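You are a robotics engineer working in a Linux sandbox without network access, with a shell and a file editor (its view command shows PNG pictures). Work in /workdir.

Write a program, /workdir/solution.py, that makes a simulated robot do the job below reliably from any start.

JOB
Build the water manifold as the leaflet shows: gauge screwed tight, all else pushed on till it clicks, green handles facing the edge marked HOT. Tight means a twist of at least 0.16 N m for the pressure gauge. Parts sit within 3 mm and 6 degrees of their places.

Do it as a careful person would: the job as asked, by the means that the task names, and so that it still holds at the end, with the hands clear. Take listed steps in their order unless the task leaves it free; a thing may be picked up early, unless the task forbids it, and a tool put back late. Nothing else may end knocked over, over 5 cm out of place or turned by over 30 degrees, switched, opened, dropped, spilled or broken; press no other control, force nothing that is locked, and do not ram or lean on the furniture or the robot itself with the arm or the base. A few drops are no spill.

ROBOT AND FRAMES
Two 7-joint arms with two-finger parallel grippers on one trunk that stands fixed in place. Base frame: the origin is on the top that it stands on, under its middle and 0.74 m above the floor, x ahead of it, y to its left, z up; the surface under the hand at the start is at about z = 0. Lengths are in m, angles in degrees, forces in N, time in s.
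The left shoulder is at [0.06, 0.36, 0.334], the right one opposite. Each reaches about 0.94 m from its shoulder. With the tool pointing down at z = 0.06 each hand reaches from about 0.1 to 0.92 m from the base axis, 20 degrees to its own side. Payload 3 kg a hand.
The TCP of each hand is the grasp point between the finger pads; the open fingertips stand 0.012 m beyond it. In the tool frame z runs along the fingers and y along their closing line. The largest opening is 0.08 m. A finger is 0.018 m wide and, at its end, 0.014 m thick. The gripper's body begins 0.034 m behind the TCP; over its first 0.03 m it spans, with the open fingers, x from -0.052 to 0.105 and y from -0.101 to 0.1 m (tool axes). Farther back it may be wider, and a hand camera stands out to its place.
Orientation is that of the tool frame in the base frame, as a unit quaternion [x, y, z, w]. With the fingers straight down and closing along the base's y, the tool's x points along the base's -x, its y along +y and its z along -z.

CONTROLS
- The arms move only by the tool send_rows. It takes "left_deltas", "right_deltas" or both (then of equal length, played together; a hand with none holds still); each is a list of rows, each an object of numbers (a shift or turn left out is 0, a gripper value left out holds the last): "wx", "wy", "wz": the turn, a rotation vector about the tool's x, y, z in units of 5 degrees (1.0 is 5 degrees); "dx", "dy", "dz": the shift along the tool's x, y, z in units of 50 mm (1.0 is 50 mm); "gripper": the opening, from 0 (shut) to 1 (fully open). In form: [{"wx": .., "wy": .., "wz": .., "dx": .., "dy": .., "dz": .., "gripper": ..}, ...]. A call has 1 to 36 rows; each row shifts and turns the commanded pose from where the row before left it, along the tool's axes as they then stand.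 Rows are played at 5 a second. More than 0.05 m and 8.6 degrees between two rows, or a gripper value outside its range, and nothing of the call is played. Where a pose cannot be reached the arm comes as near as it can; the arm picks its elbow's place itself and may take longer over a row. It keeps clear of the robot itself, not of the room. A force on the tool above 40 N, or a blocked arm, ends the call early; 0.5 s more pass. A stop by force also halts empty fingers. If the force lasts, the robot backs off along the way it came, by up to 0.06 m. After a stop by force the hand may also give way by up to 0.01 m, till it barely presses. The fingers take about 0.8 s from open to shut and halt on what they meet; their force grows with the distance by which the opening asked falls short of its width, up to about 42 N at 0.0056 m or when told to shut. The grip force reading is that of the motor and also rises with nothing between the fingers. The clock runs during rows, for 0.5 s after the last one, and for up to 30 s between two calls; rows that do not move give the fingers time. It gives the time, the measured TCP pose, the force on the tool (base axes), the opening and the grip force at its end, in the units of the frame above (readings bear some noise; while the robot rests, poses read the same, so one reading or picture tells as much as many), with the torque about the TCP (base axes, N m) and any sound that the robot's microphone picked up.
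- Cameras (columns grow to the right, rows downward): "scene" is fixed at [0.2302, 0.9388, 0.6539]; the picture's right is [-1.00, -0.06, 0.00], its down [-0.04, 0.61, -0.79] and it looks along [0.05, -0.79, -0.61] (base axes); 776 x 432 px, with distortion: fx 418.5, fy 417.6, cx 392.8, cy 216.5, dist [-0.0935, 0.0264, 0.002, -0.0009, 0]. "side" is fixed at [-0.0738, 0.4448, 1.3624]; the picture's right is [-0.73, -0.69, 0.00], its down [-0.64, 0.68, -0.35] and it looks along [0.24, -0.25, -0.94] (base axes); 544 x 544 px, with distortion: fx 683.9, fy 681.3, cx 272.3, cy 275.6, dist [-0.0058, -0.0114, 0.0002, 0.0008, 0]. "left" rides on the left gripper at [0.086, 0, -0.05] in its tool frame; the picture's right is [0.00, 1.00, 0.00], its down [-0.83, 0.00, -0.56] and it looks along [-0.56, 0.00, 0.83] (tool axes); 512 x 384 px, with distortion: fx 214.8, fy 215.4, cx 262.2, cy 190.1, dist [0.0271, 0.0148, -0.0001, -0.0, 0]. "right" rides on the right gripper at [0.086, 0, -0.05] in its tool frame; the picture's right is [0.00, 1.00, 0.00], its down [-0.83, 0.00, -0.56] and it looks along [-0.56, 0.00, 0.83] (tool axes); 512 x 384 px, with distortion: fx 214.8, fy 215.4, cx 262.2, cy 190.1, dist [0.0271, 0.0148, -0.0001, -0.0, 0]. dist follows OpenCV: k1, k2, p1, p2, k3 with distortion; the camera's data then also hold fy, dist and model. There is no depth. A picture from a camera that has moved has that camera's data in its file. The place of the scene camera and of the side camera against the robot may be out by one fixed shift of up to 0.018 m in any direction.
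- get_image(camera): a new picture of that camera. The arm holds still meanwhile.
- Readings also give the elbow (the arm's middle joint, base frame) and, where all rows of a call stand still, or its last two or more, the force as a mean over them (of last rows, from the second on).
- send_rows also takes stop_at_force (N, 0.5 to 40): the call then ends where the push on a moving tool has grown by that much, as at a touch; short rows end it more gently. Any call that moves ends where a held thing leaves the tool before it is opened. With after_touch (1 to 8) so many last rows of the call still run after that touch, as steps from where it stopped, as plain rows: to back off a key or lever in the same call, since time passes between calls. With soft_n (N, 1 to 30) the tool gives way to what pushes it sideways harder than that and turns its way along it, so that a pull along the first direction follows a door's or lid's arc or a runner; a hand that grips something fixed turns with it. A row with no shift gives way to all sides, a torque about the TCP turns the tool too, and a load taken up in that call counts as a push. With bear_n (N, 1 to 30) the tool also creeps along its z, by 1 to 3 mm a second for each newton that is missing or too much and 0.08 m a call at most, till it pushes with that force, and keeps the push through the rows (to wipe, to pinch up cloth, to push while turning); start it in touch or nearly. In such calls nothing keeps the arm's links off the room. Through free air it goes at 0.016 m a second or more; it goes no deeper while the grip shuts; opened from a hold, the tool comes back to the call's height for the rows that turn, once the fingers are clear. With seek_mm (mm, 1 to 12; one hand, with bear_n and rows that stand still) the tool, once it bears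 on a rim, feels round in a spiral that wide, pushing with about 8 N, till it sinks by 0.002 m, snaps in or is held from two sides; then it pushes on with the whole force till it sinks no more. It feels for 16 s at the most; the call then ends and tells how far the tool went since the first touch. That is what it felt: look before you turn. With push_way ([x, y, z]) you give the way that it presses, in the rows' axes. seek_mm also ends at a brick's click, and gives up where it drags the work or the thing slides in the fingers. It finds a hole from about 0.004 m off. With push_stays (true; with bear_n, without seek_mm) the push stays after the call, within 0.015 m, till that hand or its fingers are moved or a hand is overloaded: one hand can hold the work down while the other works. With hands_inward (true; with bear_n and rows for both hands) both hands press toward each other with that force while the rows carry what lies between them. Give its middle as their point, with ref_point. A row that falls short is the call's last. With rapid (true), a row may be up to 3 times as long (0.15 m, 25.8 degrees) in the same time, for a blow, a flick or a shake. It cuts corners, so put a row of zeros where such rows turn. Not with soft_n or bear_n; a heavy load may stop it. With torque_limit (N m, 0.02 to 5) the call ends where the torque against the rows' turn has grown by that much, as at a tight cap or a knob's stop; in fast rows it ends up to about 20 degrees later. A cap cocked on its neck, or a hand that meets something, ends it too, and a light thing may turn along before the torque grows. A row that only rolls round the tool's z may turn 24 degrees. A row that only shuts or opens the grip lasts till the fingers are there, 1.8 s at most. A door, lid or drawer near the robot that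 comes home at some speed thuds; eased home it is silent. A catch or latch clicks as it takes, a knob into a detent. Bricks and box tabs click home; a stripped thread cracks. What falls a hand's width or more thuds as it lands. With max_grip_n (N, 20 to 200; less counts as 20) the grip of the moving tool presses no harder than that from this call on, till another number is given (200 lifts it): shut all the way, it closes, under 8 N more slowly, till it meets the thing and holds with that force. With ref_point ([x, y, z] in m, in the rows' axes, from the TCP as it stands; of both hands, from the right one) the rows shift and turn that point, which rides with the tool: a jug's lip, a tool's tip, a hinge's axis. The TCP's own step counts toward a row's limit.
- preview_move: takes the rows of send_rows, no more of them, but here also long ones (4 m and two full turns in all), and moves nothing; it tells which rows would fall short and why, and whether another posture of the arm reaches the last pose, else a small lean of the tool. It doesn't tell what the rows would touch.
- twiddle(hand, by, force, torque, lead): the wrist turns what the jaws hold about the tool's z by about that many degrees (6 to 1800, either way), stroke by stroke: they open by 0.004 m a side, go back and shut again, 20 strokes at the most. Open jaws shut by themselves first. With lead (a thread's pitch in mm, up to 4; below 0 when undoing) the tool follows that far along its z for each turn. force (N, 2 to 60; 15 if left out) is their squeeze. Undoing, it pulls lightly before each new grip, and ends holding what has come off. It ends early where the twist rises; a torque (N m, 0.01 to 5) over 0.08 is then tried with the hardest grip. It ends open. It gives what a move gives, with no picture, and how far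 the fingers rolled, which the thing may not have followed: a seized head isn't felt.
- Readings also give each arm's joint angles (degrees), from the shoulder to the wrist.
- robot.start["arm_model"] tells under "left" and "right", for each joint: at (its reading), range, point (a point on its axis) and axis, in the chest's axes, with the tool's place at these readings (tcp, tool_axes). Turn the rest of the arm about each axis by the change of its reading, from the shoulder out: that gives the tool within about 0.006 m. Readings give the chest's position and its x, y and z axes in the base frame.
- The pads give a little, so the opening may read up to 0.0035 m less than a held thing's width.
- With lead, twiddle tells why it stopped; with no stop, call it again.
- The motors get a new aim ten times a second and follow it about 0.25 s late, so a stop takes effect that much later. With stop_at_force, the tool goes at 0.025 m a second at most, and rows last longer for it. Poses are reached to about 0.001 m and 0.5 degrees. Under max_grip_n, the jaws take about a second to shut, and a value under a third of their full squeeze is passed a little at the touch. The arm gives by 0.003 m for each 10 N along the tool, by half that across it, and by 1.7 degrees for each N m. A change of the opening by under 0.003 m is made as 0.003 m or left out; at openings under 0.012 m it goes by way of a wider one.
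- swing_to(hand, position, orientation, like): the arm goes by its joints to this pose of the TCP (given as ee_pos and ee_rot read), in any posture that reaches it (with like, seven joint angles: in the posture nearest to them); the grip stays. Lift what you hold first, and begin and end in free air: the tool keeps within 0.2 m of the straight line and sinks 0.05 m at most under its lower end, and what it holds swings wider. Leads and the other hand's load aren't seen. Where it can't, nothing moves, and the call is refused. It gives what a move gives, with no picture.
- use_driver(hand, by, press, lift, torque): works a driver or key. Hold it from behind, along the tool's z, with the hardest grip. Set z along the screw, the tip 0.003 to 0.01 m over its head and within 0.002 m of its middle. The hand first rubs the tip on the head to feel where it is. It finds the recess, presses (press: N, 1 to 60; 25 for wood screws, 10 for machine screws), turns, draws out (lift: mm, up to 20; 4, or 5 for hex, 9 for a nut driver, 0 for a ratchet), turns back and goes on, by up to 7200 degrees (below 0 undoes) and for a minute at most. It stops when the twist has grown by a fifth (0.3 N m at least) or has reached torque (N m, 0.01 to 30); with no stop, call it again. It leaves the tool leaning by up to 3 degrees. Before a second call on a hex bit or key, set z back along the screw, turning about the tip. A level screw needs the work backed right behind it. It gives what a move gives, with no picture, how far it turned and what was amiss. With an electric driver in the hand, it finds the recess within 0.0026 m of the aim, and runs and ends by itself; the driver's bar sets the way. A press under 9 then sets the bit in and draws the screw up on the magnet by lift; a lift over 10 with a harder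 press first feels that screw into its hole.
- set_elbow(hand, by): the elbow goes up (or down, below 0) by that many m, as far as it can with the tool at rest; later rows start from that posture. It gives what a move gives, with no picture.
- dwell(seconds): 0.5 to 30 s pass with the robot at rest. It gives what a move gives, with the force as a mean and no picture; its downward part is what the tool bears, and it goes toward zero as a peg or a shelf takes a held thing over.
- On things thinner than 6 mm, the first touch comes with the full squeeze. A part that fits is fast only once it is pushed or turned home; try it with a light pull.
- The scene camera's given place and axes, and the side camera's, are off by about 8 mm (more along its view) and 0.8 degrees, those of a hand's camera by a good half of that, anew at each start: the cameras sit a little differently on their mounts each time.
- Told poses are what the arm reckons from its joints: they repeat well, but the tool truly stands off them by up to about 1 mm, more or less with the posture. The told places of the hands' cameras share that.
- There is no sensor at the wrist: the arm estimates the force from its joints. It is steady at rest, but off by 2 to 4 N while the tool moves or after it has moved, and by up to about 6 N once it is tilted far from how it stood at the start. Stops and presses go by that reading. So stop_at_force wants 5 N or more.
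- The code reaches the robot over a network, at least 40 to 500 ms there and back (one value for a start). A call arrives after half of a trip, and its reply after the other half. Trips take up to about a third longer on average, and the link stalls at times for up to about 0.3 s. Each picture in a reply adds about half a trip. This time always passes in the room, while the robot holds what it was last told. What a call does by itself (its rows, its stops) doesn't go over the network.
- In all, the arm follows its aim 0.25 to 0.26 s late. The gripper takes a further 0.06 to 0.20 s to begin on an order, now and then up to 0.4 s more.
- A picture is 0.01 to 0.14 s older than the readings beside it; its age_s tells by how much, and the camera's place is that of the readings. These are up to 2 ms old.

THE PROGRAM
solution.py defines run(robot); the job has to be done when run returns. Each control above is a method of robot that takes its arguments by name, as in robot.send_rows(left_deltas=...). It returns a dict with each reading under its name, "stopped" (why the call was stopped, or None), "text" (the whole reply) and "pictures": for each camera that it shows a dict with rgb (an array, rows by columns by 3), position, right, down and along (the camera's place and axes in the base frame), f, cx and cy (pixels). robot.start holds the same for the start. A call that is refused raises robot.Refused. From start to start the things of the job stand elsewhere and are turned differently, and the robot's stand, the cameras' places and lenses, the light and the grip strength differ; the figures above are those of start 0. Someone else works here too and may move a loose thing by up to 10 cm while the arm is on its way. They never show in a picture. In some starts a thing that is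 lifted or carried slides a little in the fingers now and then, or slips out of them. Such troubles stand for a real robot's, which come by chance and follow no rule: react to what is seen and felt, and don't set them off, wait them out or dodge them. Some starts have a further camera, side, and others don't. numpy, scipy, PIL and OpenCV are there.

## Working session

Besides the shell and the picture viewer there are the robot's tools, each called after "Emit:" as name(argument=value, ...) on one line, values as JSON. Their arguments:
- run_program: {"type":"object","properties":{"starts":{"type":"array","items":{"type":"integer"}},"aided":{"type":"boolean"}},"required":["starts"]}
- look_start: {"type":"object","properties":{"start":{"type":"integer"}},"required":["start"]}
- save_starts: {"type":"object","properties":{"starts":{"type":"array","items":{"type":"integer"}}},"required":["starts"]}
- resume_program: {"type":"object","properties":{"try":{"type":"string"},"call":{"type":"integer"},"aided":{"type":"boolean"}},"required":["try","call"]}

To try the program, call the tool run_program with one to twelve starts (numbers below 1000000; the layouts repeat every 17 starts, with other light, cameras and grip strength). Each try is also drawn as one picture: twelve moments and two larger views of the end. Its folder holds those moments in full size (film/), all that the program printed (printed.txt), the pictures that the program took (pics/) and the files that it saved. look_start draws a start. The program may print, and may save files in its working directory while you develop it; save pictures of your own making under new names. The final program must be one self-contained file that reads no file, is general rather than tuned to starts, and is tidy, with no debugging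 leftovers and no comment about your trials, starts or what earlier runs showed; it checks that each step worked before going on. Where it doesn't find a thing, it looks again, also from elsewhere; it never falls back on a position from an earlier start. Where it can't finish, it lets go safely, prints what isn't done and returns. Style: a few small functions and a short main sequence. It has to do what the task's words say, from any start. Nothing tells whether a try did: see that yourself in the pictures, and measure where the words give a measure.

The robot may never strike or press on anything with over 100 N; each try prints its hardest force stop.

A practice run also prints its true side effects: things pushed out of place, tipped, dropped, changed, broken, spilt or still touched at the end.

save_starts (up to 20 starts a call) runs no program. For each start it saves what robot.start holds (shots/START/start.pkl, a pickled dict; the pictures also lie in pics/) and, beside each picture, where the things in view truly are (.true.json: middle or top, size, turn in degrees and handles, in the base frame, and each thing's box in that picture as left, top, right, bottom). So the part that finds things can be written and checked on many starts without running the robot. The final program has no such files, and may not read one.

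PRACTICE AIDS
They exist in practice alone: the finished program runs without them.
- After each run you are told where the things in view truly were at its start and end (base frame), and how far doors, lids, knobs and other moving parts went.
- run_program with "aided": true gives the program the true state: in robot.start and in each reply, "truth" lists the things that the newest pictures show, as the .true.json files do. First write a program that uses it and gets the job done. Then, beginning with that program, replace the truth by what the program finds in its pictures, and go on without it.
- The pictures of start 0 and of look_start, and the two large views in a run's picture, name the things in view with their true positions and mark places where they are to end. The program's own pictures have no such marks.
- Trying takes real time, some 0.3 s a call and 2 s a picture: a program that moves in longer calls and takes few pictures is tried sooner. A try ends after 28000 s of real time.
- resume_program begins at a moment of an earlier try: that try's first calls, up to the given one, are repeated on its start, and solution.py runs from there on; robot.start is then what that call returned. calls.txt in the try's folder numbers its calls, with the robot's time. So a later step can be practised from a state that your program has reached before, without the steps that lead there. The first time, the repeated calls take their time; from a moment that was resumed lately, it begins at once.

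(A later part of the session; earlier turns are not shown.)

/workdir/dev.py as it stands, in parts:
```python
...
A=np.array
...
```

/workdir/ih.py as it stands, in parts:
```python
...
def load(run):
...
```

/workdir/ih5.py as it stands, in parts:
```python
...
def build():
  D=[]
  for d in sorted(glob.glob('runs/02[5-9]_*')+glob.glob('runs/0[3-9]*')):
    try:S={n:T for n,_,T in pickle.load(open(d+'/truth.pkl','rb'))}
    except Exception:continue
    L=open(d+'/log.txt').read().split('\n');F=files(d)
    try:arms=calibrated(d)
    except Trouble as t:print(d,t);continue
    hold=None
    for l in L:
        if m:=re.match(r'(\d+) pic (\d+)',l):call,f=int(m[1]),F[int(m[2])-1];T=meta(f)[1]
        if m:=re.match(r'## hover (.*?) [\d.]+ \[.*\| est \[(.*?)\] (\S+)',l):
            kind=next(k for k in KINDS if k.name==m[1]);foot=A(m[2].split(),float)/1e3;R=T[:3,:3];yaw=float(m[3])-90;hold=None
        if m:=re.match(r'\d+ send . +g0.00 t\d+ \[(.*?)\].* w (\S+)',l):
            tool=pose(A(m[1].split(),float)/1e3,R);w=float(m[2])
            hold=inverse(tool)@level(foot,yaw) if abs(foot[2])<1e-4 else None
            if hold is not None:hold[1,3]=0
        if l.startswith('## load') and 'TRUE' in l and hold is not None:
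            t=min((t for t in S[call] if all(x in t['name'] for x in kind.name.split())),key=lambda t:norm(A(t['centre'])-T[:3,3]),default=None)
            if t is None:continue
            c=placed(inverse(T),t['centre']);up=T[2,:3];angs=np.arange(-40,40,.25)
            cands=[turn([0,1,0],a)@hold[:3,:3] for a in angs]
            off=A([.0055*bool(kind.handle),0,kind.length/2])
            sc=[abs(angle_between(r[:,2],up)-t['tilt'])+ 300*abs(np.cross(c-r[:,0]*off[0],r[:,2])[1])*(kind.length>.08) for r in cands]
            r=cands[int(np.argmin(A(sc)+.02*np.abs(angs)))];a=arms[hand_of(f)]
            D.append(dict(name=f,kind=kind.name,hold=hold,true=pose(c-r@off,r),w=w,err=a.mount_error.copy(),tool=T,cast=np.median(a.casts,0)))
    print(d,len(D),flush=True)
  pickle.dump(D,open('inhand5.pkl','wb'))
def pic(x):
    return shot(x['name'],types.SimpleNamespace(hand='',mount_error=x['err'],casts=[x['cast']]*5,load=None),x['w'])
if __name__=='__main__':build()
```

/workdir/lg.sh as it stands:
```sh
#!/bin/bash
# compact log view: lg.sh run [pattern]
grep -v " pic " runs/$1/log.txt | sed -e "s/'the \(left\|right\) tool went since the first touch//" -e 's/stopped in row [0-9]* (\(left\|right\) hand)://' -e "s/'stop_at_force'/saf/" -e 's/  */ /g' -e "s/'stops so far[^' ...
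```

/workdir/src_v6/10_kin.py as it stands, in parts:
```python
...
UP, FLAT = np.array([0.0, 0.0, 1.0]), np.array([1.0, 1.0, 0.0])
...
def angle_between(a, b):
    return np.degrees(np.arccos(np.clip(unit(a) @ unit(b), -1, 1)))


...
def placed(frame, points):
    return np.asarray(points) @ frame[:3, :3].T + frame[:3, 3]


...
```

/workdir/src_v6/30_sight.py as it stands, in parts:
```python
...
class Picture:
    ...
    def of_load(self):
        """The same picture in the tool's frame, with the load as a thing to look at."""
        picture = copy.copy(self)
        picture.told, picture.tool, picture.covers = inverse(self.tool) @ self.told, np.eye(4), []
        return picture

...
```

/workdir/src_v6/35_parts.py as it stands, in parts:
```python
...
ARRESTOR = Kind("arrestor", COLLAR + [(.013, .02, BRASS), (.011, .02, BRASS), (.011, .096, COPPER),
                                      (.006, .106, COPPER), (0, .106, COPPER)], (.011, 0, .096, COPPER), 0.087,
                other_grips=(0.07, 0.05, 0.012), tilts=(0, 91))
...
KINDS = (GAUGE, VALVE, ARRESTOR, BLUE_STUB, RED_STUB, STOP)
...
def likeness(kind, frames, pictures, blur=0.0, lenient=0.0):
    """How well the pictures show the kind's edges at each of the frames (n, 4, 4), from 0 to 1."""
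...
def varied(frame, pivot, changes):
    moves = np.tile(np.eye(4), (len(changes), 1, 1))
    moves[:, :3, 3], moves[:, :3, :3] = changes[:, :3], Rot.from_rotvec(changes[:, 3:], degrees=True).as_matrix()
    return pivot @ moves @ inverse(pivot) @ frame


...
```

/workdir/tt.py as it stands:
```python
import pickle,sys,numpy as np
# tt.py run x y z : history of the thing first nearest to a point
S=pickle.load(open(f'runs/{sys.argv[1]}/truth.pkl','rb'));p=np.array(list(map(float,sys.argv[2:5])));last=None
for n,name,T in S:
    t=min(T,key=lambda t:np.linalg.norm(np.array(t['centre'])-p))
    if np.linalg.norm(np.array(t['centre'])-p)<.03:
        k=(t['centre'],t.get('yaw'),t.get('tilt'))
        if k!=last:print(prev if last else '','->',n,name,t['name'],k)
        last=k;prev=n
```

```bash
cd /workdir && cat > ih7.py <<'E'
from ih5 import *
D=pickle.load(open('inhand5.pkl','rb'))
def est(k,hold,p,side,blur,len_,pen):
    ax=hold[:3,2];x=np.cross([0,1,0],ax)
    S=np.arange(-.004,.028,.001);W=np.arange(-36,37,1.5);X=side
    ch=A([[*( -s*ax+u*x),0,w,0] for u in X for s in S for w in W])
    fr=varied(hold,np.eye(4),ch[:,:]*[0,0,0,1,1,1]);
    fr[:,:3,3]+=np.einsum('nij,nj->ni',fr[:,:3,:3]@hold[:3,:3].T,ch[:,:3])
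    f=np.concatenate([likeness(k,fr[i:i+500],[p.of_load()],blur,len_) for i in range(0,len(fr),500)]).reshape(len(X),len(S),len(W))
    f=ndimage.gaussian_filter(f,(0,.7,.7))-pen*(np.abs(S)[:,None]/.025+np.abs(W)/30)
    i=np.unravel_index(f.argmax(),f.shape);return fr[f.argmax()],f.max(),S[i[1]]*1e3,W[i[2]],X[i[0]]*1e3
if __name__=='__main__':
  for x in D:
    h,t=x['hold'],x['true'];sw=Rot.from_matrix(t[:3,:3]@h[:3,:3].T).as_rotvec(degrees=True)[1]
    k=next(k for k in KINDS if k.name==x['kind']);g=placed(inverse(h),np.zeros(3));d=placed(t,g)*1e3@h[:3,:3]
    if k is ARRESTOR and (abs(sw)>3 or norm(d)>4 or hash(x['name'])%5==0):
        p=pic(x);o=[]
        for side,blur,len_ in (([0],.001,.4),([-.0015,0,.0015],.0005,.4)):
            F,s,sl,w,u=est(k,h,p,side,blur,len_,.02);o.append('sl %3.0f sw %5.1f u %4.1f sc %.2f err %4.1f'%(sl,w,u,s,norm(F[:3,3]-t[:3,3])*1e3))
        print(x['name'][5:-4].replace('/pics','').ljust(22),'lean',round(angle_between(h[:3,2],-UP)),'sw %5.1f sl %3.0f |'%(sw,-d[2]),' | '.join(o))
E
time python ih7.py
```

```text
025_start10/169_left   lean 30 sw  -1.0 sl  -0 | sl   0 sw  -1.5 u  0.0 sc 0.40 err  1.5 | sl  -2 sw  -1.5 u -1.5 sc 0.39 err  1.7
025_start10/544_right  lean 30 sw   0.0 sl  -0 | sl   1 sw   0.0 u  0.0 sc 0.35 err  1.4 | sl  -1 sw   0.0 u -1.5 sc 0.33 err  1.8
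025_start14/192_left   lean 30 sw   0.2 sl  -0 | sl  -1 sw   0.0 u  0.0 sc 0.37 err  1.3 | sl   1 sw   0.0 u  1.5 sc 0.36 err  1.4
025_start14/548_right  lean 30 sw  -1.7 sl  11 | sl  16 sw   0.0 u  0.0 sc 0.36 err  5.8 | sl  14 sw   0.0 u -1.5 sc 0.36 err  4.7
025_start14/550_right  lean 30 sw  -2.0 sl  10 | sl  15 sw   0.0 u  0.0 sc 0.35 err  5.5 | sl  14 sw   0.0 u -1.5 sc 0.35 err  5.5
025_start15/193_right  lean 30 sw   1.0 sl   1 | sl   1 sw   0.0 u  0.0 sc 0.41 err  1.6 | sl   1 sw   0.0 u  0.0 sc 0.39 err  1.6
025_start15/318_left   lean 30 sw  -9.5 sl  -0 | sl   4 sw  -7.5 u  0.0 sc 0.30 err  4.9 | sl   4 sw  -7.5 u  0.0 sc 0.29 err  4.9
025_start15/324_left   lean 30 sw -11.0 sl   0 | sl   6 sw  -7.5 u  0.0 sc 0.35 err  7.0 | sl   8 sw  -7.5 u  1.5 sc 0.34 err  8.6
025_start15/384_left   lean 42 sw   4.0 sl   0 | sl   1 sw   1.5 u  0.0 sc 0.53 err  2.2 | sl   1 sw   3.0 u  1.5 sc 0.48 err  1.6
025_start15/470_left   lean 42 sw   7.8 sl   0 | sl   1 sw   4.5 u  0.0 sc 0.55 err  3.1 | sl   1 sw   4.5 u  0.0 sc 0.48 err  3.1
025_start15/472_left   lean 42 sw   8.0 sl   0 | sl   1 sw   4.5 u  0.0 sc 0.56 err  3.5 | sl   1 sw   6.0 u  1.5 sc 0.50 err  2.9
025_start15/506_left   lean 42 sw   8.0 sl   0 | sl   1 sw   6.0 u  0.0 sc 0.52 err  2.3 | sl   0 sw   7.5 u  1.5 sc 0.46 err  1.4
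025_start5/192_left    lean 30 sw  -7.0 sl  -1 | sl  -1 sw  -7.5 u  0.0 sc 0.34 err  0.5 | sl  -1 sw  -7.5 u  0.0 sc 0.32 err  0.5
025_start5/205_left    lean 30 sw  -7.0 sl  -1 | sl  -2 sw  -7.5 u  0.0 sc 0.28 err  0.9 | sl  -1 sw  -7.5 u  0.0 sc 0.27 err  0.3
025_start5/234_left    lean 30 sw  -8.0 sl  -1 | sl  -1 sw  -7.5 u  0.0 sc 0.41 err  2.3 | sl  -4 sw  -7.5 u -1.5 sc 0.40 err  5.2
025_start5/261_left    lean 30 sw   0.3 sl  -0 | sl   0 sw   0.0 u  0.0 sc 0.32 err  1.3 | sl  -1 sw   0.0 u  0.0 sc 0.30 err  1.4
026_start12/452_right  lean 30 sw   0.3 sl   0 | sl   1 sw   0.0 u  0.0 sc 0.37 err  1.1 | sl   1 sw   0.0 u  0.0 sc 0.36 err  1.1
026_start16/200_right  lean 30 sw  -3.0 sl  -0 | sl   0 sw  -3.0 u  0.0 sc 0.48 err  0.8 | sl   0 sw  -3.0 u  0.0 sc 0.47 err  0.8
026_start16/203_right  lean 30 sw  -3.3 sl  -0 | sl   0 sw  -3.0 u  0.0 sc 0.48 err  0.6 | sl   0 sw  -3.0 u  0.0 sc 0.47 err  0.6
026_start16/539_left   lean 30 sw  -0.0 sl  -0 | sl   1 sw   0.0 u  0.0 sc 0.44 err  1.6 | sl   0 sw   0.0 u  0.0 sc 0.42 err  1.0
026_start5/221_left    lean 15 sw -14.5 sl  -0 | sl   1 sw -13.5 u  0.0 sc 0.39 err  1.8 | sl   1 sw -13.5 u  0.0 sc 0.37 err  1.8
026_start5/228_left    lean 15 sw -15.0 sl  -1 | sl   1 sw -13.5 u  0.0 sc 0.37 err  2.1 | sl   2 sw -13.5 u  1.5 sc 0.36 err  2.9
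026_start5/242_left    lean 15 sw -20.7 sl  -1 | sl   1 sw -19.5 u  0.0 sc 0.28 err  2.3 | sl   3 sw -16.5 u  1.5 sc 0.27 err  5.9
026_start5/245_left    lean 15 sw -22.7 sl  -1 | sl   0 sw -22.5 u  0.0 sc 0.25 err  1.1 | sl   3 sw -21.0 u  1.5 sc 0.24 err  4.0
026_start5/247_left    lean 15 sw -27.8 sl  -1 | sl   1 sw -25.5 u  0.0 sc 0.24 err  3.6 | sl   3 sw -25.5 u  1.5 sc 0.24 err  4.5
026_start5/249_left    lean 15 sw -29.8 sl  -2 | sl   0 sw -28.5 u  0.0 sc 0.21 err  2.5 | sl   0 sw -28.5 u  0.0 sc 0.21 err  2.5
026_start5/258_left    lean 15 sw -30.5 sl  -1 | sl   0 sw -30.0 u  0.0 sc 0.22 err  1.1 | sl   3 sw -28.5 u  1.5 sc 0.21 err  4.2
026_start5/275_left    lean 15 sw -32.0 sl  -1 | sl   3 sw -31.5 u  0.0 sc 0.23 err  4.6 | sl   3 sw -31.5 u  0.0 sc 0.22 err  4.6
026_start5/298_left    lean 15 sw -32.0 sl  -1 | sl   6 sw -30.0 u  0.0 sc 0.31 err  7.8 | sl   7 sw -30.0 u  0.0 sc 0.29 err  8.7
026_start5/300_left    lean 15 sw -32.0 sl  -1 | sl   6 sw -30.0 u  0.0 sc 0.30 err  7.4 | sl   6 sw -30.0 u  0.0 sc 0.28 err  7.4
026_start8/444_left    lean 30 sw  -0.0 sl  -1 | sl   8 sw  -4.5 u  0.0 sc 0.28 err  8.8 | sl  -4 sw  -1.5 u  1.5 sc 0.29 err  3.6
027_start11/449_left   lean 30 sw  -0.0 sl  -1 | sl   0 sw   0.0 u  0.0 sc 0.45 err  1.0 | sl   0 sw   0.0 u  0.0 sc 0.43 err  1.0
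027_start5/173_left    lean 15 sw  -1.7 sl   0 | sl   1 sw  -1.5 u  0.0 sc 0.43 err  1.2 | sl   2 sw   0.0 u  1.5 sc 0.41 err  2.1
027_start5/185_left    lean 15 sw -13.8 sl  -0 | sl   1 sw -13.5 u  0.0 sc 0.37 err  2.1 | sl   3 sw -12.0 u  1.5 sc 0.36 err  3.7
027_start5/199_left    lean 15 sw -13.8 sl  -1 | sl   1 sw -13.5 u  0.0 sc 0.40 err  2.1 | sl   3 sw -12.0 u  1.5 sc 0.38 err  3.9
027_start5/213_left    lean 15 sw -14.0 sl  -1 | sl   1 sw -13.5 u  0.0 sc 0.33 err  2.2 | sl   3 sw -12.0 u  1.5 sc 0.32 err  4.1
027_start5/221_left    lean 15 sw -14.0 sl  -0 | sl   1 sw -13.5 u  0.0 sc 0.35 err  1.7 | sl   3 sw -12.0 u  1.5 sc 0.33 err  3.8
027_start5/238_left    lean 15 sw -14.2 sl  -0 | sl   1 sw -12.0 u  0.0 sc 0.45 err  3.4 | sl   3 sw -12.0 u  1.5 sc 0.44 err  3.7
027_start5/495_left    lean 30 sw  -0.2 sl  -1 | sl   0 sw   0.0 u  0.0 sc 0.45 err  1.0 | sl   0 sw   0.0 u  0.0 sc 0.42 err  1.0
027_start5/525_right   lean 30 sw  -0.0 sl   0 | sl  -1 sw   0.0 u  0.0 sc 0.40 err  1.8 | sl  -1 sw   0.0 u  0.0 sc 0.39 err  1.8
027_start6/459_left    lean 30 sw  -0.0 sl  -0 | sl  -4 sw  -1.5 u  0.0 sc 0.43 err  4.2 | sl  -4 sw  -1.5 u  0.0 sc 0.42 err  4.2
028_start42/305_right  lean 30 sw  -0.5 sl  -0 | sl  -1 sw   0.0 u  0.0 sc 0.34 err  3.0 | sl  -1 sw   0.0 u  0.0 sc 0.32 err  3.0
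028_start42/321_right  lean 30 sw   0.2 sl   0 | sl   0 sw   0.0 u  0.0 sc 0.48 err  1.6 | sl   0 sw   0.0 u  0.0 sc 0.46 err  1.6
028_start42/757_left   lean 30 sw  -0.2 sl  -0 | sl  -2 sw   0.0 u  0.0 sc 0.40 err  2.9 | sl   1 sw   0.0 u  1.5 sc 0.40 err  1.6
028_start49/176_right  lean 42 sw  -4.3 sl  -0 | sl  -4 sw  -4.5 u  0.0 sc 0.25 err  3.9 | sl  -1 sw  -4.5 u  1.5 sc 0.27 err  0.9
028_start49/178_right  lean 42 sw  -7.8 sl   0 | sl  -4 sw  -7.5 u  0.0 sc 0.24 err  4.7 | sl   0 sw  -7.5 u  1.5 sc 0.27 err  0.5
028_start49/193_right  lean 42 sw  -7.3 sl  -0 | sl   4 sw  -9.0 u  0.0 sc 0.31 err  3.9 | sl   5 sw  -9.0 u  0.0 sc 0.28 err  4.9
028_start49/198_right  lean 42 sw  -7.8 sl   0 | sl   0 sw  -9.0 u  0.0 sc 0.31 err  0.7 | sl   6 sw -15.0 u  1.5 sc 0.28 err 12.3
028_start49/256_right  lean 42 sw  -6.7 sl   1 | sl  -4 sw  -7.5 u  0.0 sc 0.27 err  4.8 | sl   0 sw  -6.0 u  1.5 sc 0.27 err  0.9
028_start49/276_right  lean 42 sw  -8.5 sl   1 | sl   0 sw  -7.5 u  0.0 sc 0.29 err  2.6 | sl   5 sw -16.5 u  1.5 sc 0.28 err 13.7
028_start49/306_right  lean 42 sw  -5.8 sl   0 | sl  -4 sw  -6.0 u  0.0 sc 0.23 err  4.6 | sl  -2 sw  -4.5 u  1.5 sc 0.23 err  2.8
028_start49/308_right  lean 42 sw  -7.0 sl  -0 | sl  -4 sw  -9.0 u  0.0 sc 0.25 err  4.3 | sl  -1 sw  -7.5 u  1.5 sc 0.27 err  1.3
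028_start49/332_right  lean 42 sw  -7.3 sl   0 | sl  -4 sw  -9.0 u  0.0 sc 0.27 err  4.9 | sl  -1 sw  -7.5 u  1.5 sc 0.31 err  1.9
028_start49/342_right  lean 42 sw -11.5 sl   0 | sl   3 sw  -7.5 u  0.0 sc 0.28 err  5.9 | sl   3 sw  -7.5 u  0.0 sc 0.26 err  5.9
028_start49/345_right  lean 42 sw  -7.3 sl   0 | sl   1 sw  -7.5 u  0.0 sc 0.30 err  1.4 | sl   0 sw  -7.5 u  0.0 sc 0.28 err  1.4
028_start51/170_left   lean 30 sw   0.3 sl  -0 | sl   0 sw   0.0 u  0.0 sc 0.42 err  1.1 | sl   0 sw   0.0 u  0.0 sc 0.39 err  1.1
real	1m13.405s
user	1m12.991s
sys	0m4.427s
```

```bash
cd /workdir && ./lg.sh 028_start49 . 190 | grep -v -E "TREE|OFF|frames|odd|TW" | awk '/fit .* valve on cold port 2/{c=1} c{print; n++} n>26{exit}'; ./lg.sh 028_start49 '40 N|passed its limit' 220; ./lg.sh 028_start49 . 190 | grep -v -E "TREE|OFF|frames|odd|TW" | awk '/fit .* blue stub on cold port 2/{c=1} c{print; n++} n>16{exit}'; python tt.py 028_start49 0.358 0.277 0.09 | tail -12
```

```text
## fit right valve on cold port 2
## shift valve 0.0 0.0 0.422 0.422
## load valve TRUE [-1.3 0.4 0.6] 0 tilt 0
619 send r {saf: 12} t1497 [363. 276.6 131.3] F [-2.4 0.4 -3.4] w 0.026 29.9 
620 send r t1498 [363.7 277. 126.3] F [-1.3 0.3 -3.5] w 0.026 29.7 
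621 send r t1500 [363.5 276.9 121.5] F [-2.1 -1. -2.1] w 0.026 30.0 
622 send r t1501 [363.4 276.8 117.8] F [-2.6 -1.2 1. ] w 0.026 30.3 
623 send r t1502 [363.3 276.9 113.6] F [-4.2 -3.4 7.6] w 0.026 29.8 
624 send r t1504 [364.3 277.1 111.9] F [-3.9 -4.9 16.1] w 0.026 29.9 
625 send r t1506 [363.9 276.9 108.1] F [-4. -1.8 16.1] w 0.026 30.9 ['heard: snap']
## pushed True [ 0.579 0.311 -0.1 ]
626 send r t1506 [363.8 276.8 108.1] F [-0.1 3.8 -9. ] w 0.026 29.6 
627 send r g0.52 t1508 [363.8 276.8 108.1] F [-1.9 1.1 -2.1] w 0.042 0.0 
628 send r {saf: 24} t1511 [363.4 276.7 160.4] F [-2.8 0. -4.3] w 0.042 0.0 
## handle 0.597 | est [364.6 277.8 60. ] -89.4 true ed valve [358. 277. 90.] -91.0 1
631 send r g0.52 t1516 [429.4 276.7 151.8] F [-1.2 0.8 -4.2] w 0.042 0.0 
## hover valve 0.439 [ 0.332 -0.072 -0. ] | est [332.2 -72.2 -0. ] 268.0 true ed valve [326. -72. 30.] -95.0 0
637 send r t1527 [332. -72. 118.1] F [-1.2 0.5 -3.4] w 0.042 0.1 
638 send r {saf: 12} t1531 [332.2 -72. 48.4] F [-1. 1.4 -0.7] w 0.042 0.0 
639 send r g0.00 t1532 [332.2 -72.1 48.5] F [-1. 1.2 -0.6] w 0.0258 30.0 
640 send r {saf: 12} t1536 [332. -72.6 117.7] F [-0.8 0.5 -3.4] w 0.0258 30.1 
## fit right valve on cold port 3
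## shift valve 1.5 0.0 0.44 0.405
## load valve TRUE [-0.8 0.1 0.1] -3 tilt 0
648 send r {saf: 12} t1546 [363.1 218.5 132. ] F [-2. 1.2 -3. ] w 0.0258 30.0 
649 send r t1548 [363.8 219.1 126.4] F [-1.4 1.5 -3.3] w 0.0258 30.1 
650 send r t1549 [364. 218.6 121.4] F [-2.3 0.8 -1.2] w 0.0258 29.7 
818 send l t1818 [363. 335.4 144.6] F [-4.6 2. 1.8] w 0.0212 29.5 ['heard: snap', ' the force on the tool passed its limit at 40 N (the readings are from after the stop)']
## fit left blue stub on cold port 2
## shift blue stub -1.5 -0.0 0.351 0.326
## load blue stub TRUE [ 0.1 -0.4 -0.3] tilt 0
868 send l {saf: 12} t1902 [364.3 277.5 208.9] F [-0.1 -0.7 0.9] w 0.0153 29.8 
869 send l t1903 [364.7 277.3 203.6] F [-0.1 0.1 -0.3] w 0.0153 30.2 
870 send l t1904 [364.6 277.6 197.9] F [-0.7 0.8 -0.7] w 0.0153 30.1 
871 send l t1906 [364.3 277.5 190.9] F [ 0. -0.3 1.1] w 0.0153 30.1 
872 send l t1908 [365.1 277.3 186.8] F [-0.9 1.8 9.8] w 0.0153 30.7 
873 send l t1909 [367.1 276.5 185.4] F [-3. 1.6 25.3] w 0.0151 29.9 ['heard: snap']
## pushed True [ 2.767 -0.822 -0.7 ]
874 send l t1910 [367. 276.6 185.4] F [ 0.3 1.1 -6.8] w 0.0151 30.0 
875 send l g0.40 t1912 [367.4 276.5 185.4] F [ 1. -0.4 1.3] w 0.0321 0.1 
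876 send l {saf: 24} t1914 [368. 276.5 236.9] F [ 0. -1.1 -1.3] w 0.0321 0.1 
877 send l g0.40 t1916 [368. 276.4 236.8] F [-0.1 -1. -1.3] w 0.0321 0.0 
## hover blue stub 0.306 [0.285 0.58 0. ] | est [284.8 579.7 0. ] 90.0 true ipe stub [285. 580. 50.] -90.0 0
881 send l t1921 [284.9 579.6 140.4] F [-0.6 -1.2 1.2] w 0.0321 0.1 
882 send l {saf: 12} t1924 [284.8 579.9 84.6] F [0.5 0.5 1. ] w 0.0321 0.0 
 -> 619 send_rows green-handled valve ([0.357, 0.277, 0.113], -90.0, 0)
619 -> 620 send_rows green-handled valve ([0.358, 0.277, 0.108], -90.0, 0)
620 -> 621 send_rows green-handled valve ([0.357, 0.277, 0.103], -90.0, 0)
621 -> 622 send_rows green-handled valve ([0.357, 0.277, 0.1], -90.0, 0)
622 -> 623 send_rows green-handled valve ([0.358, 0.277, 0.095], -90.0, 1)
623 -> 624 send_rows green-handled valve ([0.358, 0.278, 0.094], -90.0, 2)
624 -> 625 send_rows green-handled valve ([0.358, 0.277, 0.09], -90.0, 1)
625 -> 626 send_rows green-handled valve ([0.358, 0.277, 0.09], -91.0, 1)
869 -> 870 send_rows green-handled valve ([0.358, 0.277, 0.09], -91.0, 2)
873 -> 874 send_rows green-handled valve ([0.358, 0.277, 0.091], -91.0, 2)
```

```bash
cd /workdir && ./lg.sh 028_start49 . 150 | grep -B12 -A3 "^818 "; grep -h "heard: snap" runs/02[678]*/log.txt | sed -e 's/.*F \[//' -e 's/\].*//' | awk '{print int($3/3)*3}' | sort -n | uniq -c | tr '\n' ';'; grep -h "pushed False" runs/02[678]*/log.txt | cut -c1-60
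```

```text
786 send l {saf: 12} t1776 [ 209.9 -195.5 144. ] F [-0.1 0.2 -0.4] w 0.0214 30.1 
## fit left arrestor on cold port 1
## TREE 37
## shift arrestor -3.0 -0.0 0.457 0.377
## shift arrestor 0.0 0.0 0.372 0.372
## load arrestor TRUE [0.3 0.5 2.6] tilt 1
812 send l {saf: 12} t1809 [364.1 335. 170.5] F [ 0.2 1. -0.1] w 0.0214 30.1 
813 send l t1810 [364.1 334.9 164.7] F [-0.3 -0.3 0.6] w 0.0214 29.7 
814 send l t1812 [363.7 335.1 159.4] F [-0.7 0.1 0.3] w 0.0212 30.3 
815 send l t1813 [363.5 334.9 154.4] F [-1. 0.8 -0.8] w 0.0212 30.0 
816 send l t1815 [363.4 334.9 147.4] F [0.3 0.6 0.3] w 0.0212 30.1 
817 send l t1816 [364.8 334.9 146.2] F [-4.2 -0.1 14.3] w 0.0214 30.2 
818 send l t1818 [363. 335.4 144.6] F [-4.6 2. 1.8] w 0.0212 29.5 ['heard: snap', ' the force on the tool passed its limit at 40 N (the readings are f
## pushed True [-0.715 -0.083 -2.618]
819 send l t1819 [362.8 335.4 144.6] F [-3.4 2.1 -8.9] w 0.0212 30.1 
820 send l g0.47 t1821 [362.9 335.4 144.6] F [-1.5 1.1 0.9] w 0.0382 0.0 
      1 0;      4 9;     17 12;     41 15;     63 18;     51 21;     42 24;     22 27;     11 30;      2 33;      1 36;## pushed False [-0.077  0.108 21.934]
## pushed False [ 0.023  3.708 22.034]
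## pushed False [0.771 0.029 0.2  ]
## pushed False [ 1.414  0.912 18.899]
## pushed False [ 1.401  0.128 19.3  ]
```

```bash
cd /workdir && grep -n -B14 -A24 "cannot bring the valve" runs/028_start48/log.txt | cut -c1-150 | sed -e 's/  */ /g'
```

```text
499-## pushed True [1.067 0.394 0.2 ]
500-665 send r t1731 [364.2 161.3 108.6] F [ 3.1 3.4 -7.6] w 0.0258 29.2 
501-666 send r g0.52 t1733 [364.2 161.4 108.6] F [1. 0.8 1.1] w 0.0418 0.0 
502-667 send r {'stop_at_force': 24} t1736 [364.4 161.3 160.8] F [ 0.8 -1.6 -0.8] w 0.0418 0.0 
503-669 pic 148 right
504-## handle 2.5 | est [364.5 161.4 60. ] 267.5 true ed valve [358. 161. 90.] -92.0 1
505-670 send l g0.52 t1740 [291.3 734.8 365.4] F [ 1.6 2.5 -0.1] w 0.0422 0.1 
506-673 pic 149 left
507-## hover valve 0.401 [ 0.198 -0.073 0. ] | est [197.3 -73.2 0. ] 262.5 true ed valve [191. -73. 30.] -99.0 0
508-674 send l t1748 [197.7 -73. 117.9] F [ 1.4 2.3 -0.4] w 0.0422 0.0 
509-675 send l {'stop_at_force': 12} t1752 [197.6 -73.2 48.1] F [ 2.8 3.7 -0.2] w 0.0422 0.0 
510-676 send l g0.00 t1753 [197.6 -73. 47.9] F [2.8 3.7 0. ] w 0.0258 29.0 
511-677 send l {'stop_at_force': 12} t1756 [197.9 -72.6 118. ] F [ 1.4 2.7 -1. ] w 0.0258 29.0 
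512-## fit left valve on cold port 3
513:## TROUBLE the hand cannot bring the valve where it should go 
514-679 pic 150 left
515-## shift valve 2.0 0.0 0.405 0.331
516-## load valve TRUE [-0.3 0.4 0.1] -2 tilt 2
517-## put down [ 0.196 -0.09 0. ] 0.332
518-680 send l {'stop_at_force': 12} t1761 [196.2 -90.2 58.4] F [ 0.9 2.4 -1.2] w 0.0258 29.0 
519-681 send l {'stop_at_force': 6} t1763 [196.2 -90. 48.1] F [1.3 3.4 1. ] w 0.0258 29.5 ['stopped in row 7 (left hand): FORCE']
520-682 send l g0.52 t1765 [196.2 -90. 48.1] F [1.2 3.3 0.7] w 0.0418 0.0 
521-683 send l {'stop_at_force': 24} t1768 [195.8 -89.3 118. ] F [ 2.4 3.5 -1.4] w 0.0418 0.0 
522-684 pic 151 left
523-## followed [ 0.196 -0.09 0. ] 0.429 | est [196.2 -90.1 -0. ] -89.1 true ed valve [190. -90. 30.] -92.0 0
524-685 send l g0.52 t1770 [195.7 -89.3 117.9] F [ 2.5 3.4 -1.5] w 0.0418 0.0 
525-687 pic 152 left
526-## hover valve 0.424 [ 0.196 -0.09 -0. ] | est [196. -90.1 -0. ] 269.6 true ed valve [190. -90. 30.] -92.0 0
527-688 send l t1773 [196.3 -90.1 117.9] F [ 2.1 3.4 -0.1] w 0.0418 0.0 
528-689 send l {'stop_at_force': 12} t1777 [196.3 -90. 48.1] F [2.1 2.8 0. ] w 0.0418 0.2 
529-690 send l g0.00 t1779 [196.1 -89.9 48. ] F [1.5 2.9 0.1] w 0.0258 28.8 
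530-691 send l {'stop_at_force': 12} t1782 [196.3 -89.3 118.1] F [ 2.8 3.6 -2. ] w 0.0258 29.1 
531-## fit left valve on cold port 3
532-700 pic 153 left
533-## shift valve 2.5 0.0 0.396 0.303
534-## load valve TRUE [-0.4 0.5 -0.1] -1 tilt 0
535-701 send l {'stop_at_force': 12} t1796 [363.9 219.4 130.9] F [ 1.5 2.7 -0.8] w 0.0258 28.4 
536-702 send l t1797 [363.8 219.4 125.5] F [ 1.3 3.2 -0.6] w 0.0258 29.0 
537-703 send l t1799 [363.7 218.5 121.1] F [0.1 0.5 1.7] w 0.0258 29.3 
```

```bash
cd /workdir && wc -l src/*.py && cat src/00_head.py src/10_kin.py src/20_body.py
```

```text
   23 src/00_head.py
  105 src/10_kin.py
  111 src/20_body.py
  262 src/30_sight.py
  259 src/35_parts.py
  214 src/40_arm.py
  220 src/50_bench.py
  233 src/60_plan.py
  235 src/70_work.py
   83 src/80_main.py
   55 src/90_log.py
 1800 total
"""Builds the water manifold of the leaflet with two arms and their hand cameras."""
import copy
import itertools
from contextlib import suppress
from dataclasses import dataclass
from functools import partial

import cv2
import numpy as np
from numpy.linalg import inv as inverse, norm
from scipy import ndimage
from scipy.optimize import least_squares
from scipy.spatial.transform import Rotation as Rot


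class Trouble(Exception):
    """A step did not work; it may be tried again."""


class NoWay(Trouble):
    """An arm cannot get to a posture."""


# ---------------------------------------------------------------- kinematics

UP, FLAT = np.array([0.0, 0.0, 1.0]), np.array([1.0, 1.0, 0.0])
SIX_WAYS = np.vstack([np.eye(3), -np.eye(3)])
HANDS = ("right", "left")
MIRROR = {"left": -1, "right": 1}
FOOT = {"left": np.array([0.06, 0.36, 0.0]), "right": np.array([0.06, -0.36, 0.0])}
JOINT_RANGE = np.array([[-164, 164], [-99, 99], [-164, 164], [6, 174], [-164, 164], [-33, 179], [-209, 119]])
LINKS = [(0, .334, 0), (0, 0, -90), (0, .316, 90), (.0825, 0, 90), (-.0825, .384, -90), (0, 0, 90), (.088, 0, 90)]
TOOL_LENGTH = 0.207


def unit(v):
    return v / norm(v, axis=-1, keepdims=True)


def dot(a, b):
    return (a * b).sum(-1, keepdims=True)


def turn(axis, degrees):
    return cv2.Rodrigues(unit(np.asarray(axis, float)) * np.radians(degrees))[0]


def angle_between(a, b):
    return np.degrees(np.arccos(np.clip(unit(a) @ unit(b), -1, 1)))


def pose(position, axes):
    frame = np.eye(4)
    frame[:3, :3], frame[:3, 3] = axes, position
    return frame


def level(point, yaw=0.0):
    return pose(point, turn(UP, yaw))


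def placed(frame, points):
    return np.asarray(points) @ frame[:3, :3].T + frame[:3, 3]


def heading(way):
    return np.degrees(np.arctan2(way[1], way[0]))


def shifted(frame, by):
    return pose(frame[:3, 3] + by, frame[:3, :3])


def attitude(yaw, lean=0.0, roll=0.0):
    """Tool axes: fingers down, camera toward -x; then leant (camera side up), rolled and yawed."""
    return turn(UP, yaw) @ turn([0, 1, 0], lean) @ turn([1, 0, 0], roll) @ np.diag([-1.0, 1.0, -1.0])


def link_frames(hand, joints):
    """Frames (n, 8, 4, 4) of the seven links and the tool for n rows of joint readings."""
    side = MIRROR[hand]
    q = np.radians(np.atleast_2d(joints) * [side, 1, side, -1, side, -1, side] + [0, 0, 0, 0, 0, 180, 0])
    frame = np.tile(np.eye(4), (len(q), 1, 1))
    frame[:, :3, 3] = FOOT[hand]
    frames = []
    for (a, d, twist), c, s in zip(LINKS, np.cos(q.T), np.sin(q.T)):
        fixed, joint = np.eye(4), np.tile(np.eye(4), (len(q), 1, 1))
        fixed[:3, :3], fixed[0, 3] = turn([1, 0, 0], twist), a
        joint[:, 0, 0], joint[:, 0, 1], joint[:, 1, 0], joint[:, 1, 1], joint[:, 2, 3] = c, -s, s, c, d
        frame = frame @ fixed @ joint
        frames.append(frame)
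    tool = np.diag([-1.0, -1.0, 1.0, 1.0])
    tool[2, 3] = TOOL_LENGTH
    return np.stack(frames + [frame @ tool], 1)


def postures(hand, position, axes):
    """Joint readings that give a tool pose: one row per last-joint angle and branch, NaN where none."""
    side = MIRROR[hand]
    last = np.arange(JOINT_RANGE[6, 0] + 4, JOINT_RANGE[6, 1] - 3, 4)
    wrist_branch = np.repeat([1, 1, -1, -1], len(last))[:, None]
    shoulder_branch = np.repeat([1, -1, 1, -1], len(last))[:, None]
    q7 = np.radians(side * np.tile(last, 4))[:, None]
    x6, y6 = -np.cos(q7) * axes[:, 0] + np.sin(q7) * axes[:, 1], -axes[:, 2]
    back = FOOT[hand] + 0.334 * UP - (position + TOOL_LENGTH * y6 - 0.088 * x6)
    upper, lower = np.hypot(.316, .0825), np.hypot(.384, .0825)
    with np.errstate(invalid="ignore", divide="ignore"):
        q4 = np.arccos((upper ** 2 + lower ** 2 - dot(back, back)) / (2 * upper * lower))
        q4 += np.arctan2(.316, .0825) + np.arctan2(.384, .0825) - 2 * np.pi
        across = .0825 - .0825 * np.cos(q4) - .316 * np.sin(q4)
        along = -.384 + .0825 * np.sin(q4) - .316 * np.cos(q4)
        a, b = dot(back, x6), dot(back, y6)
        q6 = np.arctan2(a, b) + wrist_branch * np.arccos(along / np.hypot(a, b))
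        y4, x5 = np.sin(q6) * x6 + np.cos(q6) * y6, np.cos(q6) * x6 - np.sin(q6) * y6
        x4 = (back - along * y4) / across
        q5 = np.arctan2(-dot(x5, np.cross(x4, y4)), dot(x5, x4))
        x3, z3 = np.cos(q4) * x4 - np.sin(q4) * y4, np.sin(q4) * x4 + np.cos(q4) * y4
        q2 = shoulder_branch * np.arccos(np.clip(z3[:, 2:], -1, 1))
        q1 = np.arctan2(shoulder_branch * z3[:, 1:2], shoulder_branch * z3[:, :1])
        z2 = np.c_[-np.sin(q1), np.cos(q1), 0 * q1]
        q3 = np.arctan2(dot(x3, z2), dot(x3, np.cross(z2, z3)))
        q6 = (q6 + 1) % (2 * np.pi) - 1
    return np.degrees(np.c_[side * q1, q2, side * q3, -q4, side * q5, np.pi - q6, side * q7])


def joint_margin(joints):
    """Degrees left till a joint's limit; -99 where there is no posture."""
    return np.nan_to_num(np.minimum(joints - JOINT_RANGE[:, 0], JOINT_RANGE[:, 1] - joints).min(-1), nan=-99)
# ---------------------------------------------------------------- clearance

# The robot as balls (x, y, z, radius): its foot, and per link in that link's frame.
FOOT_BALLS = np.array([(0, 0, 0, .072), (0, 0, .035, .068), (0, 0, .07, .064), (0, 0, .1, .06), (0, 0, .13, .057),
                       (-.07, .03, .02, .07), (-.07, -.03, .02, .07)])
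LINK_BALLS = np.array([
    (0, 0, 0, -.17, .057), (0, 0, -.015, -.12, .06), (0, 0, -.045, -.07, .06), (0, 0, -.072, 0, .058),
    (0, 0, -.03, 0, .06), (1, 0, 0, .03, .06), (1, 0, 0, .072, .058), (1, 0, -.07, .045, .06),
    (1, 0, -.12, .015, .06), (1, 0, -.17, 0, .057), (2, 0, 0, -.1, .057), (2, .02, .015, -.06, .06),
    (2, .05, .035, -.03, .058), (2, .0825, .055, 0, .057), (3, 0, 0, 0, .057), (3, 0, 0, .055, .057),
    (3, -.04, .035, .035, .058), (3, -.065, .06, .015, .058), (3, -.0825, .095, 0, .057), (4, 0, 0, -.23, .057),
    (4, 0, .035, -.18, .05), (4, 0, .06, -.13, .045), (4, 0, .07, -.09, .045), (4, 0, .075, -.045, .047),
    (4, 0, .08, 0, .05), (4, 0, .035, 0, .052), (5, 0, 0, .02, .05), (5, .045, .005, .005, .048),
    (5, .088, -.01, 0, .046), (5, .088, .038, 0, .046)])
PALM_BALLS = np.array(
    [(x, y, -.044, .01) for x in (-.01, .01) for y in np.linspace(-.092, .092, 17)]
    + [(0, y, z, radius - (radius - .025) * abs(y) / .078) for y in np.linspace(-.078, .078, 9)
       for z, radius in ((-.066, .026), (-.084, .03), (-.1, .033))]
    + [(-.042, y, z, .01) for y in (-.01, .01) for z in (-.044, -.058, -.072)]
    + [(.088, 0, -.06, .02), (.065, 0, -.078, .012), (.045, 0, -.092, .012)]
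    + [(x * (.034 - abs(y) / 9), y, -.114, .011) for x in (-1, 1) for y in np.linspace(-.054, .054, 7)]
    + [(0, 0, -.132, .045), (0, 0, -.165, .045), (0, .06, -.122, .03), (0, -.06, -.122, .03)])
FINGER_BALLS = np.array([(-.003, .007, .005, .007), (.003, .007, .005, .007), (0, .009, -.006, .009),
                         (0, .013, -.017, .011), (0, .017, -.028, .011)])


def hand_balls(opening):
    finger = FINGER_BALLS + [0, opening / 2, 0, 0]
    return np.vstack([PALM_BALLS, finger, finger * [1, -1, 1, 1]])


def carried(balls, frames):
    """Balls (m, 4) moved by frames (n, 4, 4) or (n, m, 4, 4)."""
    frames = frames if frames.ndim == 4 else frames[:, None]
    centres = np.einsum("...ij,...j->...i", frames[..., :3, :3], balls[:, :3]) + frames[..., :3, 3]
    return np.concatenate([centres, np.broadcast_to(balls[:, 3:], centres.shape[:2] + (1,))], -1)


def arm_balls(hand, joints, tool_balls):
    """The right arm's balls in each posture; the left arm is its mirror image."""
    frames = link_frames("right", joints)
    links = carried(LINK_BALLS[:, 1:], frames[:, LINK_BALLS[:, 0].astype(int)]) * [1, MIRROR[hand], 1, 1]
    return np.concatenate([links, carried(tool_balls, link_frames(hand, joints)[:, 7])], 1)


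def ball_gap(a, b):
    """Smallest gap between the balls a (n, m, 4) and b (k, 4) or (n, k, 4), for each n."""
    b = np.broadcast_to(b, (len(a),) + b.shape[-2:])
    p, q = a[..., :3], b[..., :3]
    square = dot(p, p) + dot(q, q).swapaxes(1, 2) - 2 * p @ q.swapaxes(1, 2)
    return (np.sqrt(np.maximum(square, 0)) - a[..., 3:] - b[:, None, :, 3]).min((1, 2))


def solid_gap(outside, radii):
    """Smallest gap from balls to a solid, given how far their centres lie outside it along each of its axes."""
    outside = np.ascontiguousarray(np.moveaxis(outside, -1, 0))
    return (norm(np.maximum(outside, 0), axis=0) + np.minimum(outside.max(0), 0) - radii).min(-1)


@dataclass(eq=False)
class Box:
    centre: np.ndarray
    axes: np.ndarray
    half: tuple

    def gap(self, balls):
        return solid_gap(np.abs((balls[..., :3] - self.centre) @ self.axes) - self.half, balls[..., 3])

    def corners(self):
        return self.centre + (np.array(list(itertools.product((-1, 1), repeat=3))) * self.half) @ self.axes.T


@dataclass(eq=False)
class Rod:
    foot: np.ndarray
    axis: np.ndarray
    radius: float
    length: float

    def gap(self, balls):
        offset = balls[..., :3] - self.foot
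        along = offset @ self.axis
        out = np.sqrt(np.maximum((offset ** 2).sum(-1) - along ** 2, 0)) - self.radius
        return solid_gap(np.stack([out, np.abs(along - self.length / 2) - self.length / 2], -1), balls[..., 3])

    def corners(self):
        out = self.radius * unit(np.cross(self.axis, np.roll(self.axis, 1) * [1, -1, 1]))
        return np.array([self.foot + end * self.axis + turn(self.axis, spin) @ out
                         for end in (0, self.length) for spin in range(0, 360, 45)])


TABLE = Box(-UP, np.eye(3), (3, 3, 1))
TRUNK = [Box(np.array([0.0, 0.0, 0.055]), np.eye(3), (0.074, 0.026, 0.055)),
         Rod(np.array([-0.005, 0.0, 0.0]), UP, 0.05, 0.08),
         Rod(np.array([0.007, 0.0, 0.11]), unit(np.array([-0.233, 0.0, 1.0])), 0.03, 1.0)]
PEDESTALS = [Rod(FOOT[hand], UP, 0.07, 0.13) for hand in HANDS]
WORKSPACE_SIDES = [Box(np.array([0.0, y, 0.0]), np.eye(3), (3, 1, 3)) for y in (-1.62, 1.9)]
FEET = np.vstack([FOOT_BALLS + np.r_[FOOT[hand], 0] for hand in HANDS])
FOOT_ROOM, ARM_ROOM, SELF_ROOM = 0.043, 0.055, 0.025  # what the robot keeps free round itself


def room_gap(balls, solids):
    return np.min([solid.gap(balls) for solid in solids], 0)


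def room_over(points, solids, heights=(0.01,)):
    """How far the solids are from each of the points, at these heights above it."""
    spots = points[..., None, :] + np.outer(heights, UP)
    return room_gap(np.concatenate([spots, np.zeros_like(spots[..., :1])], -1), solids)
```

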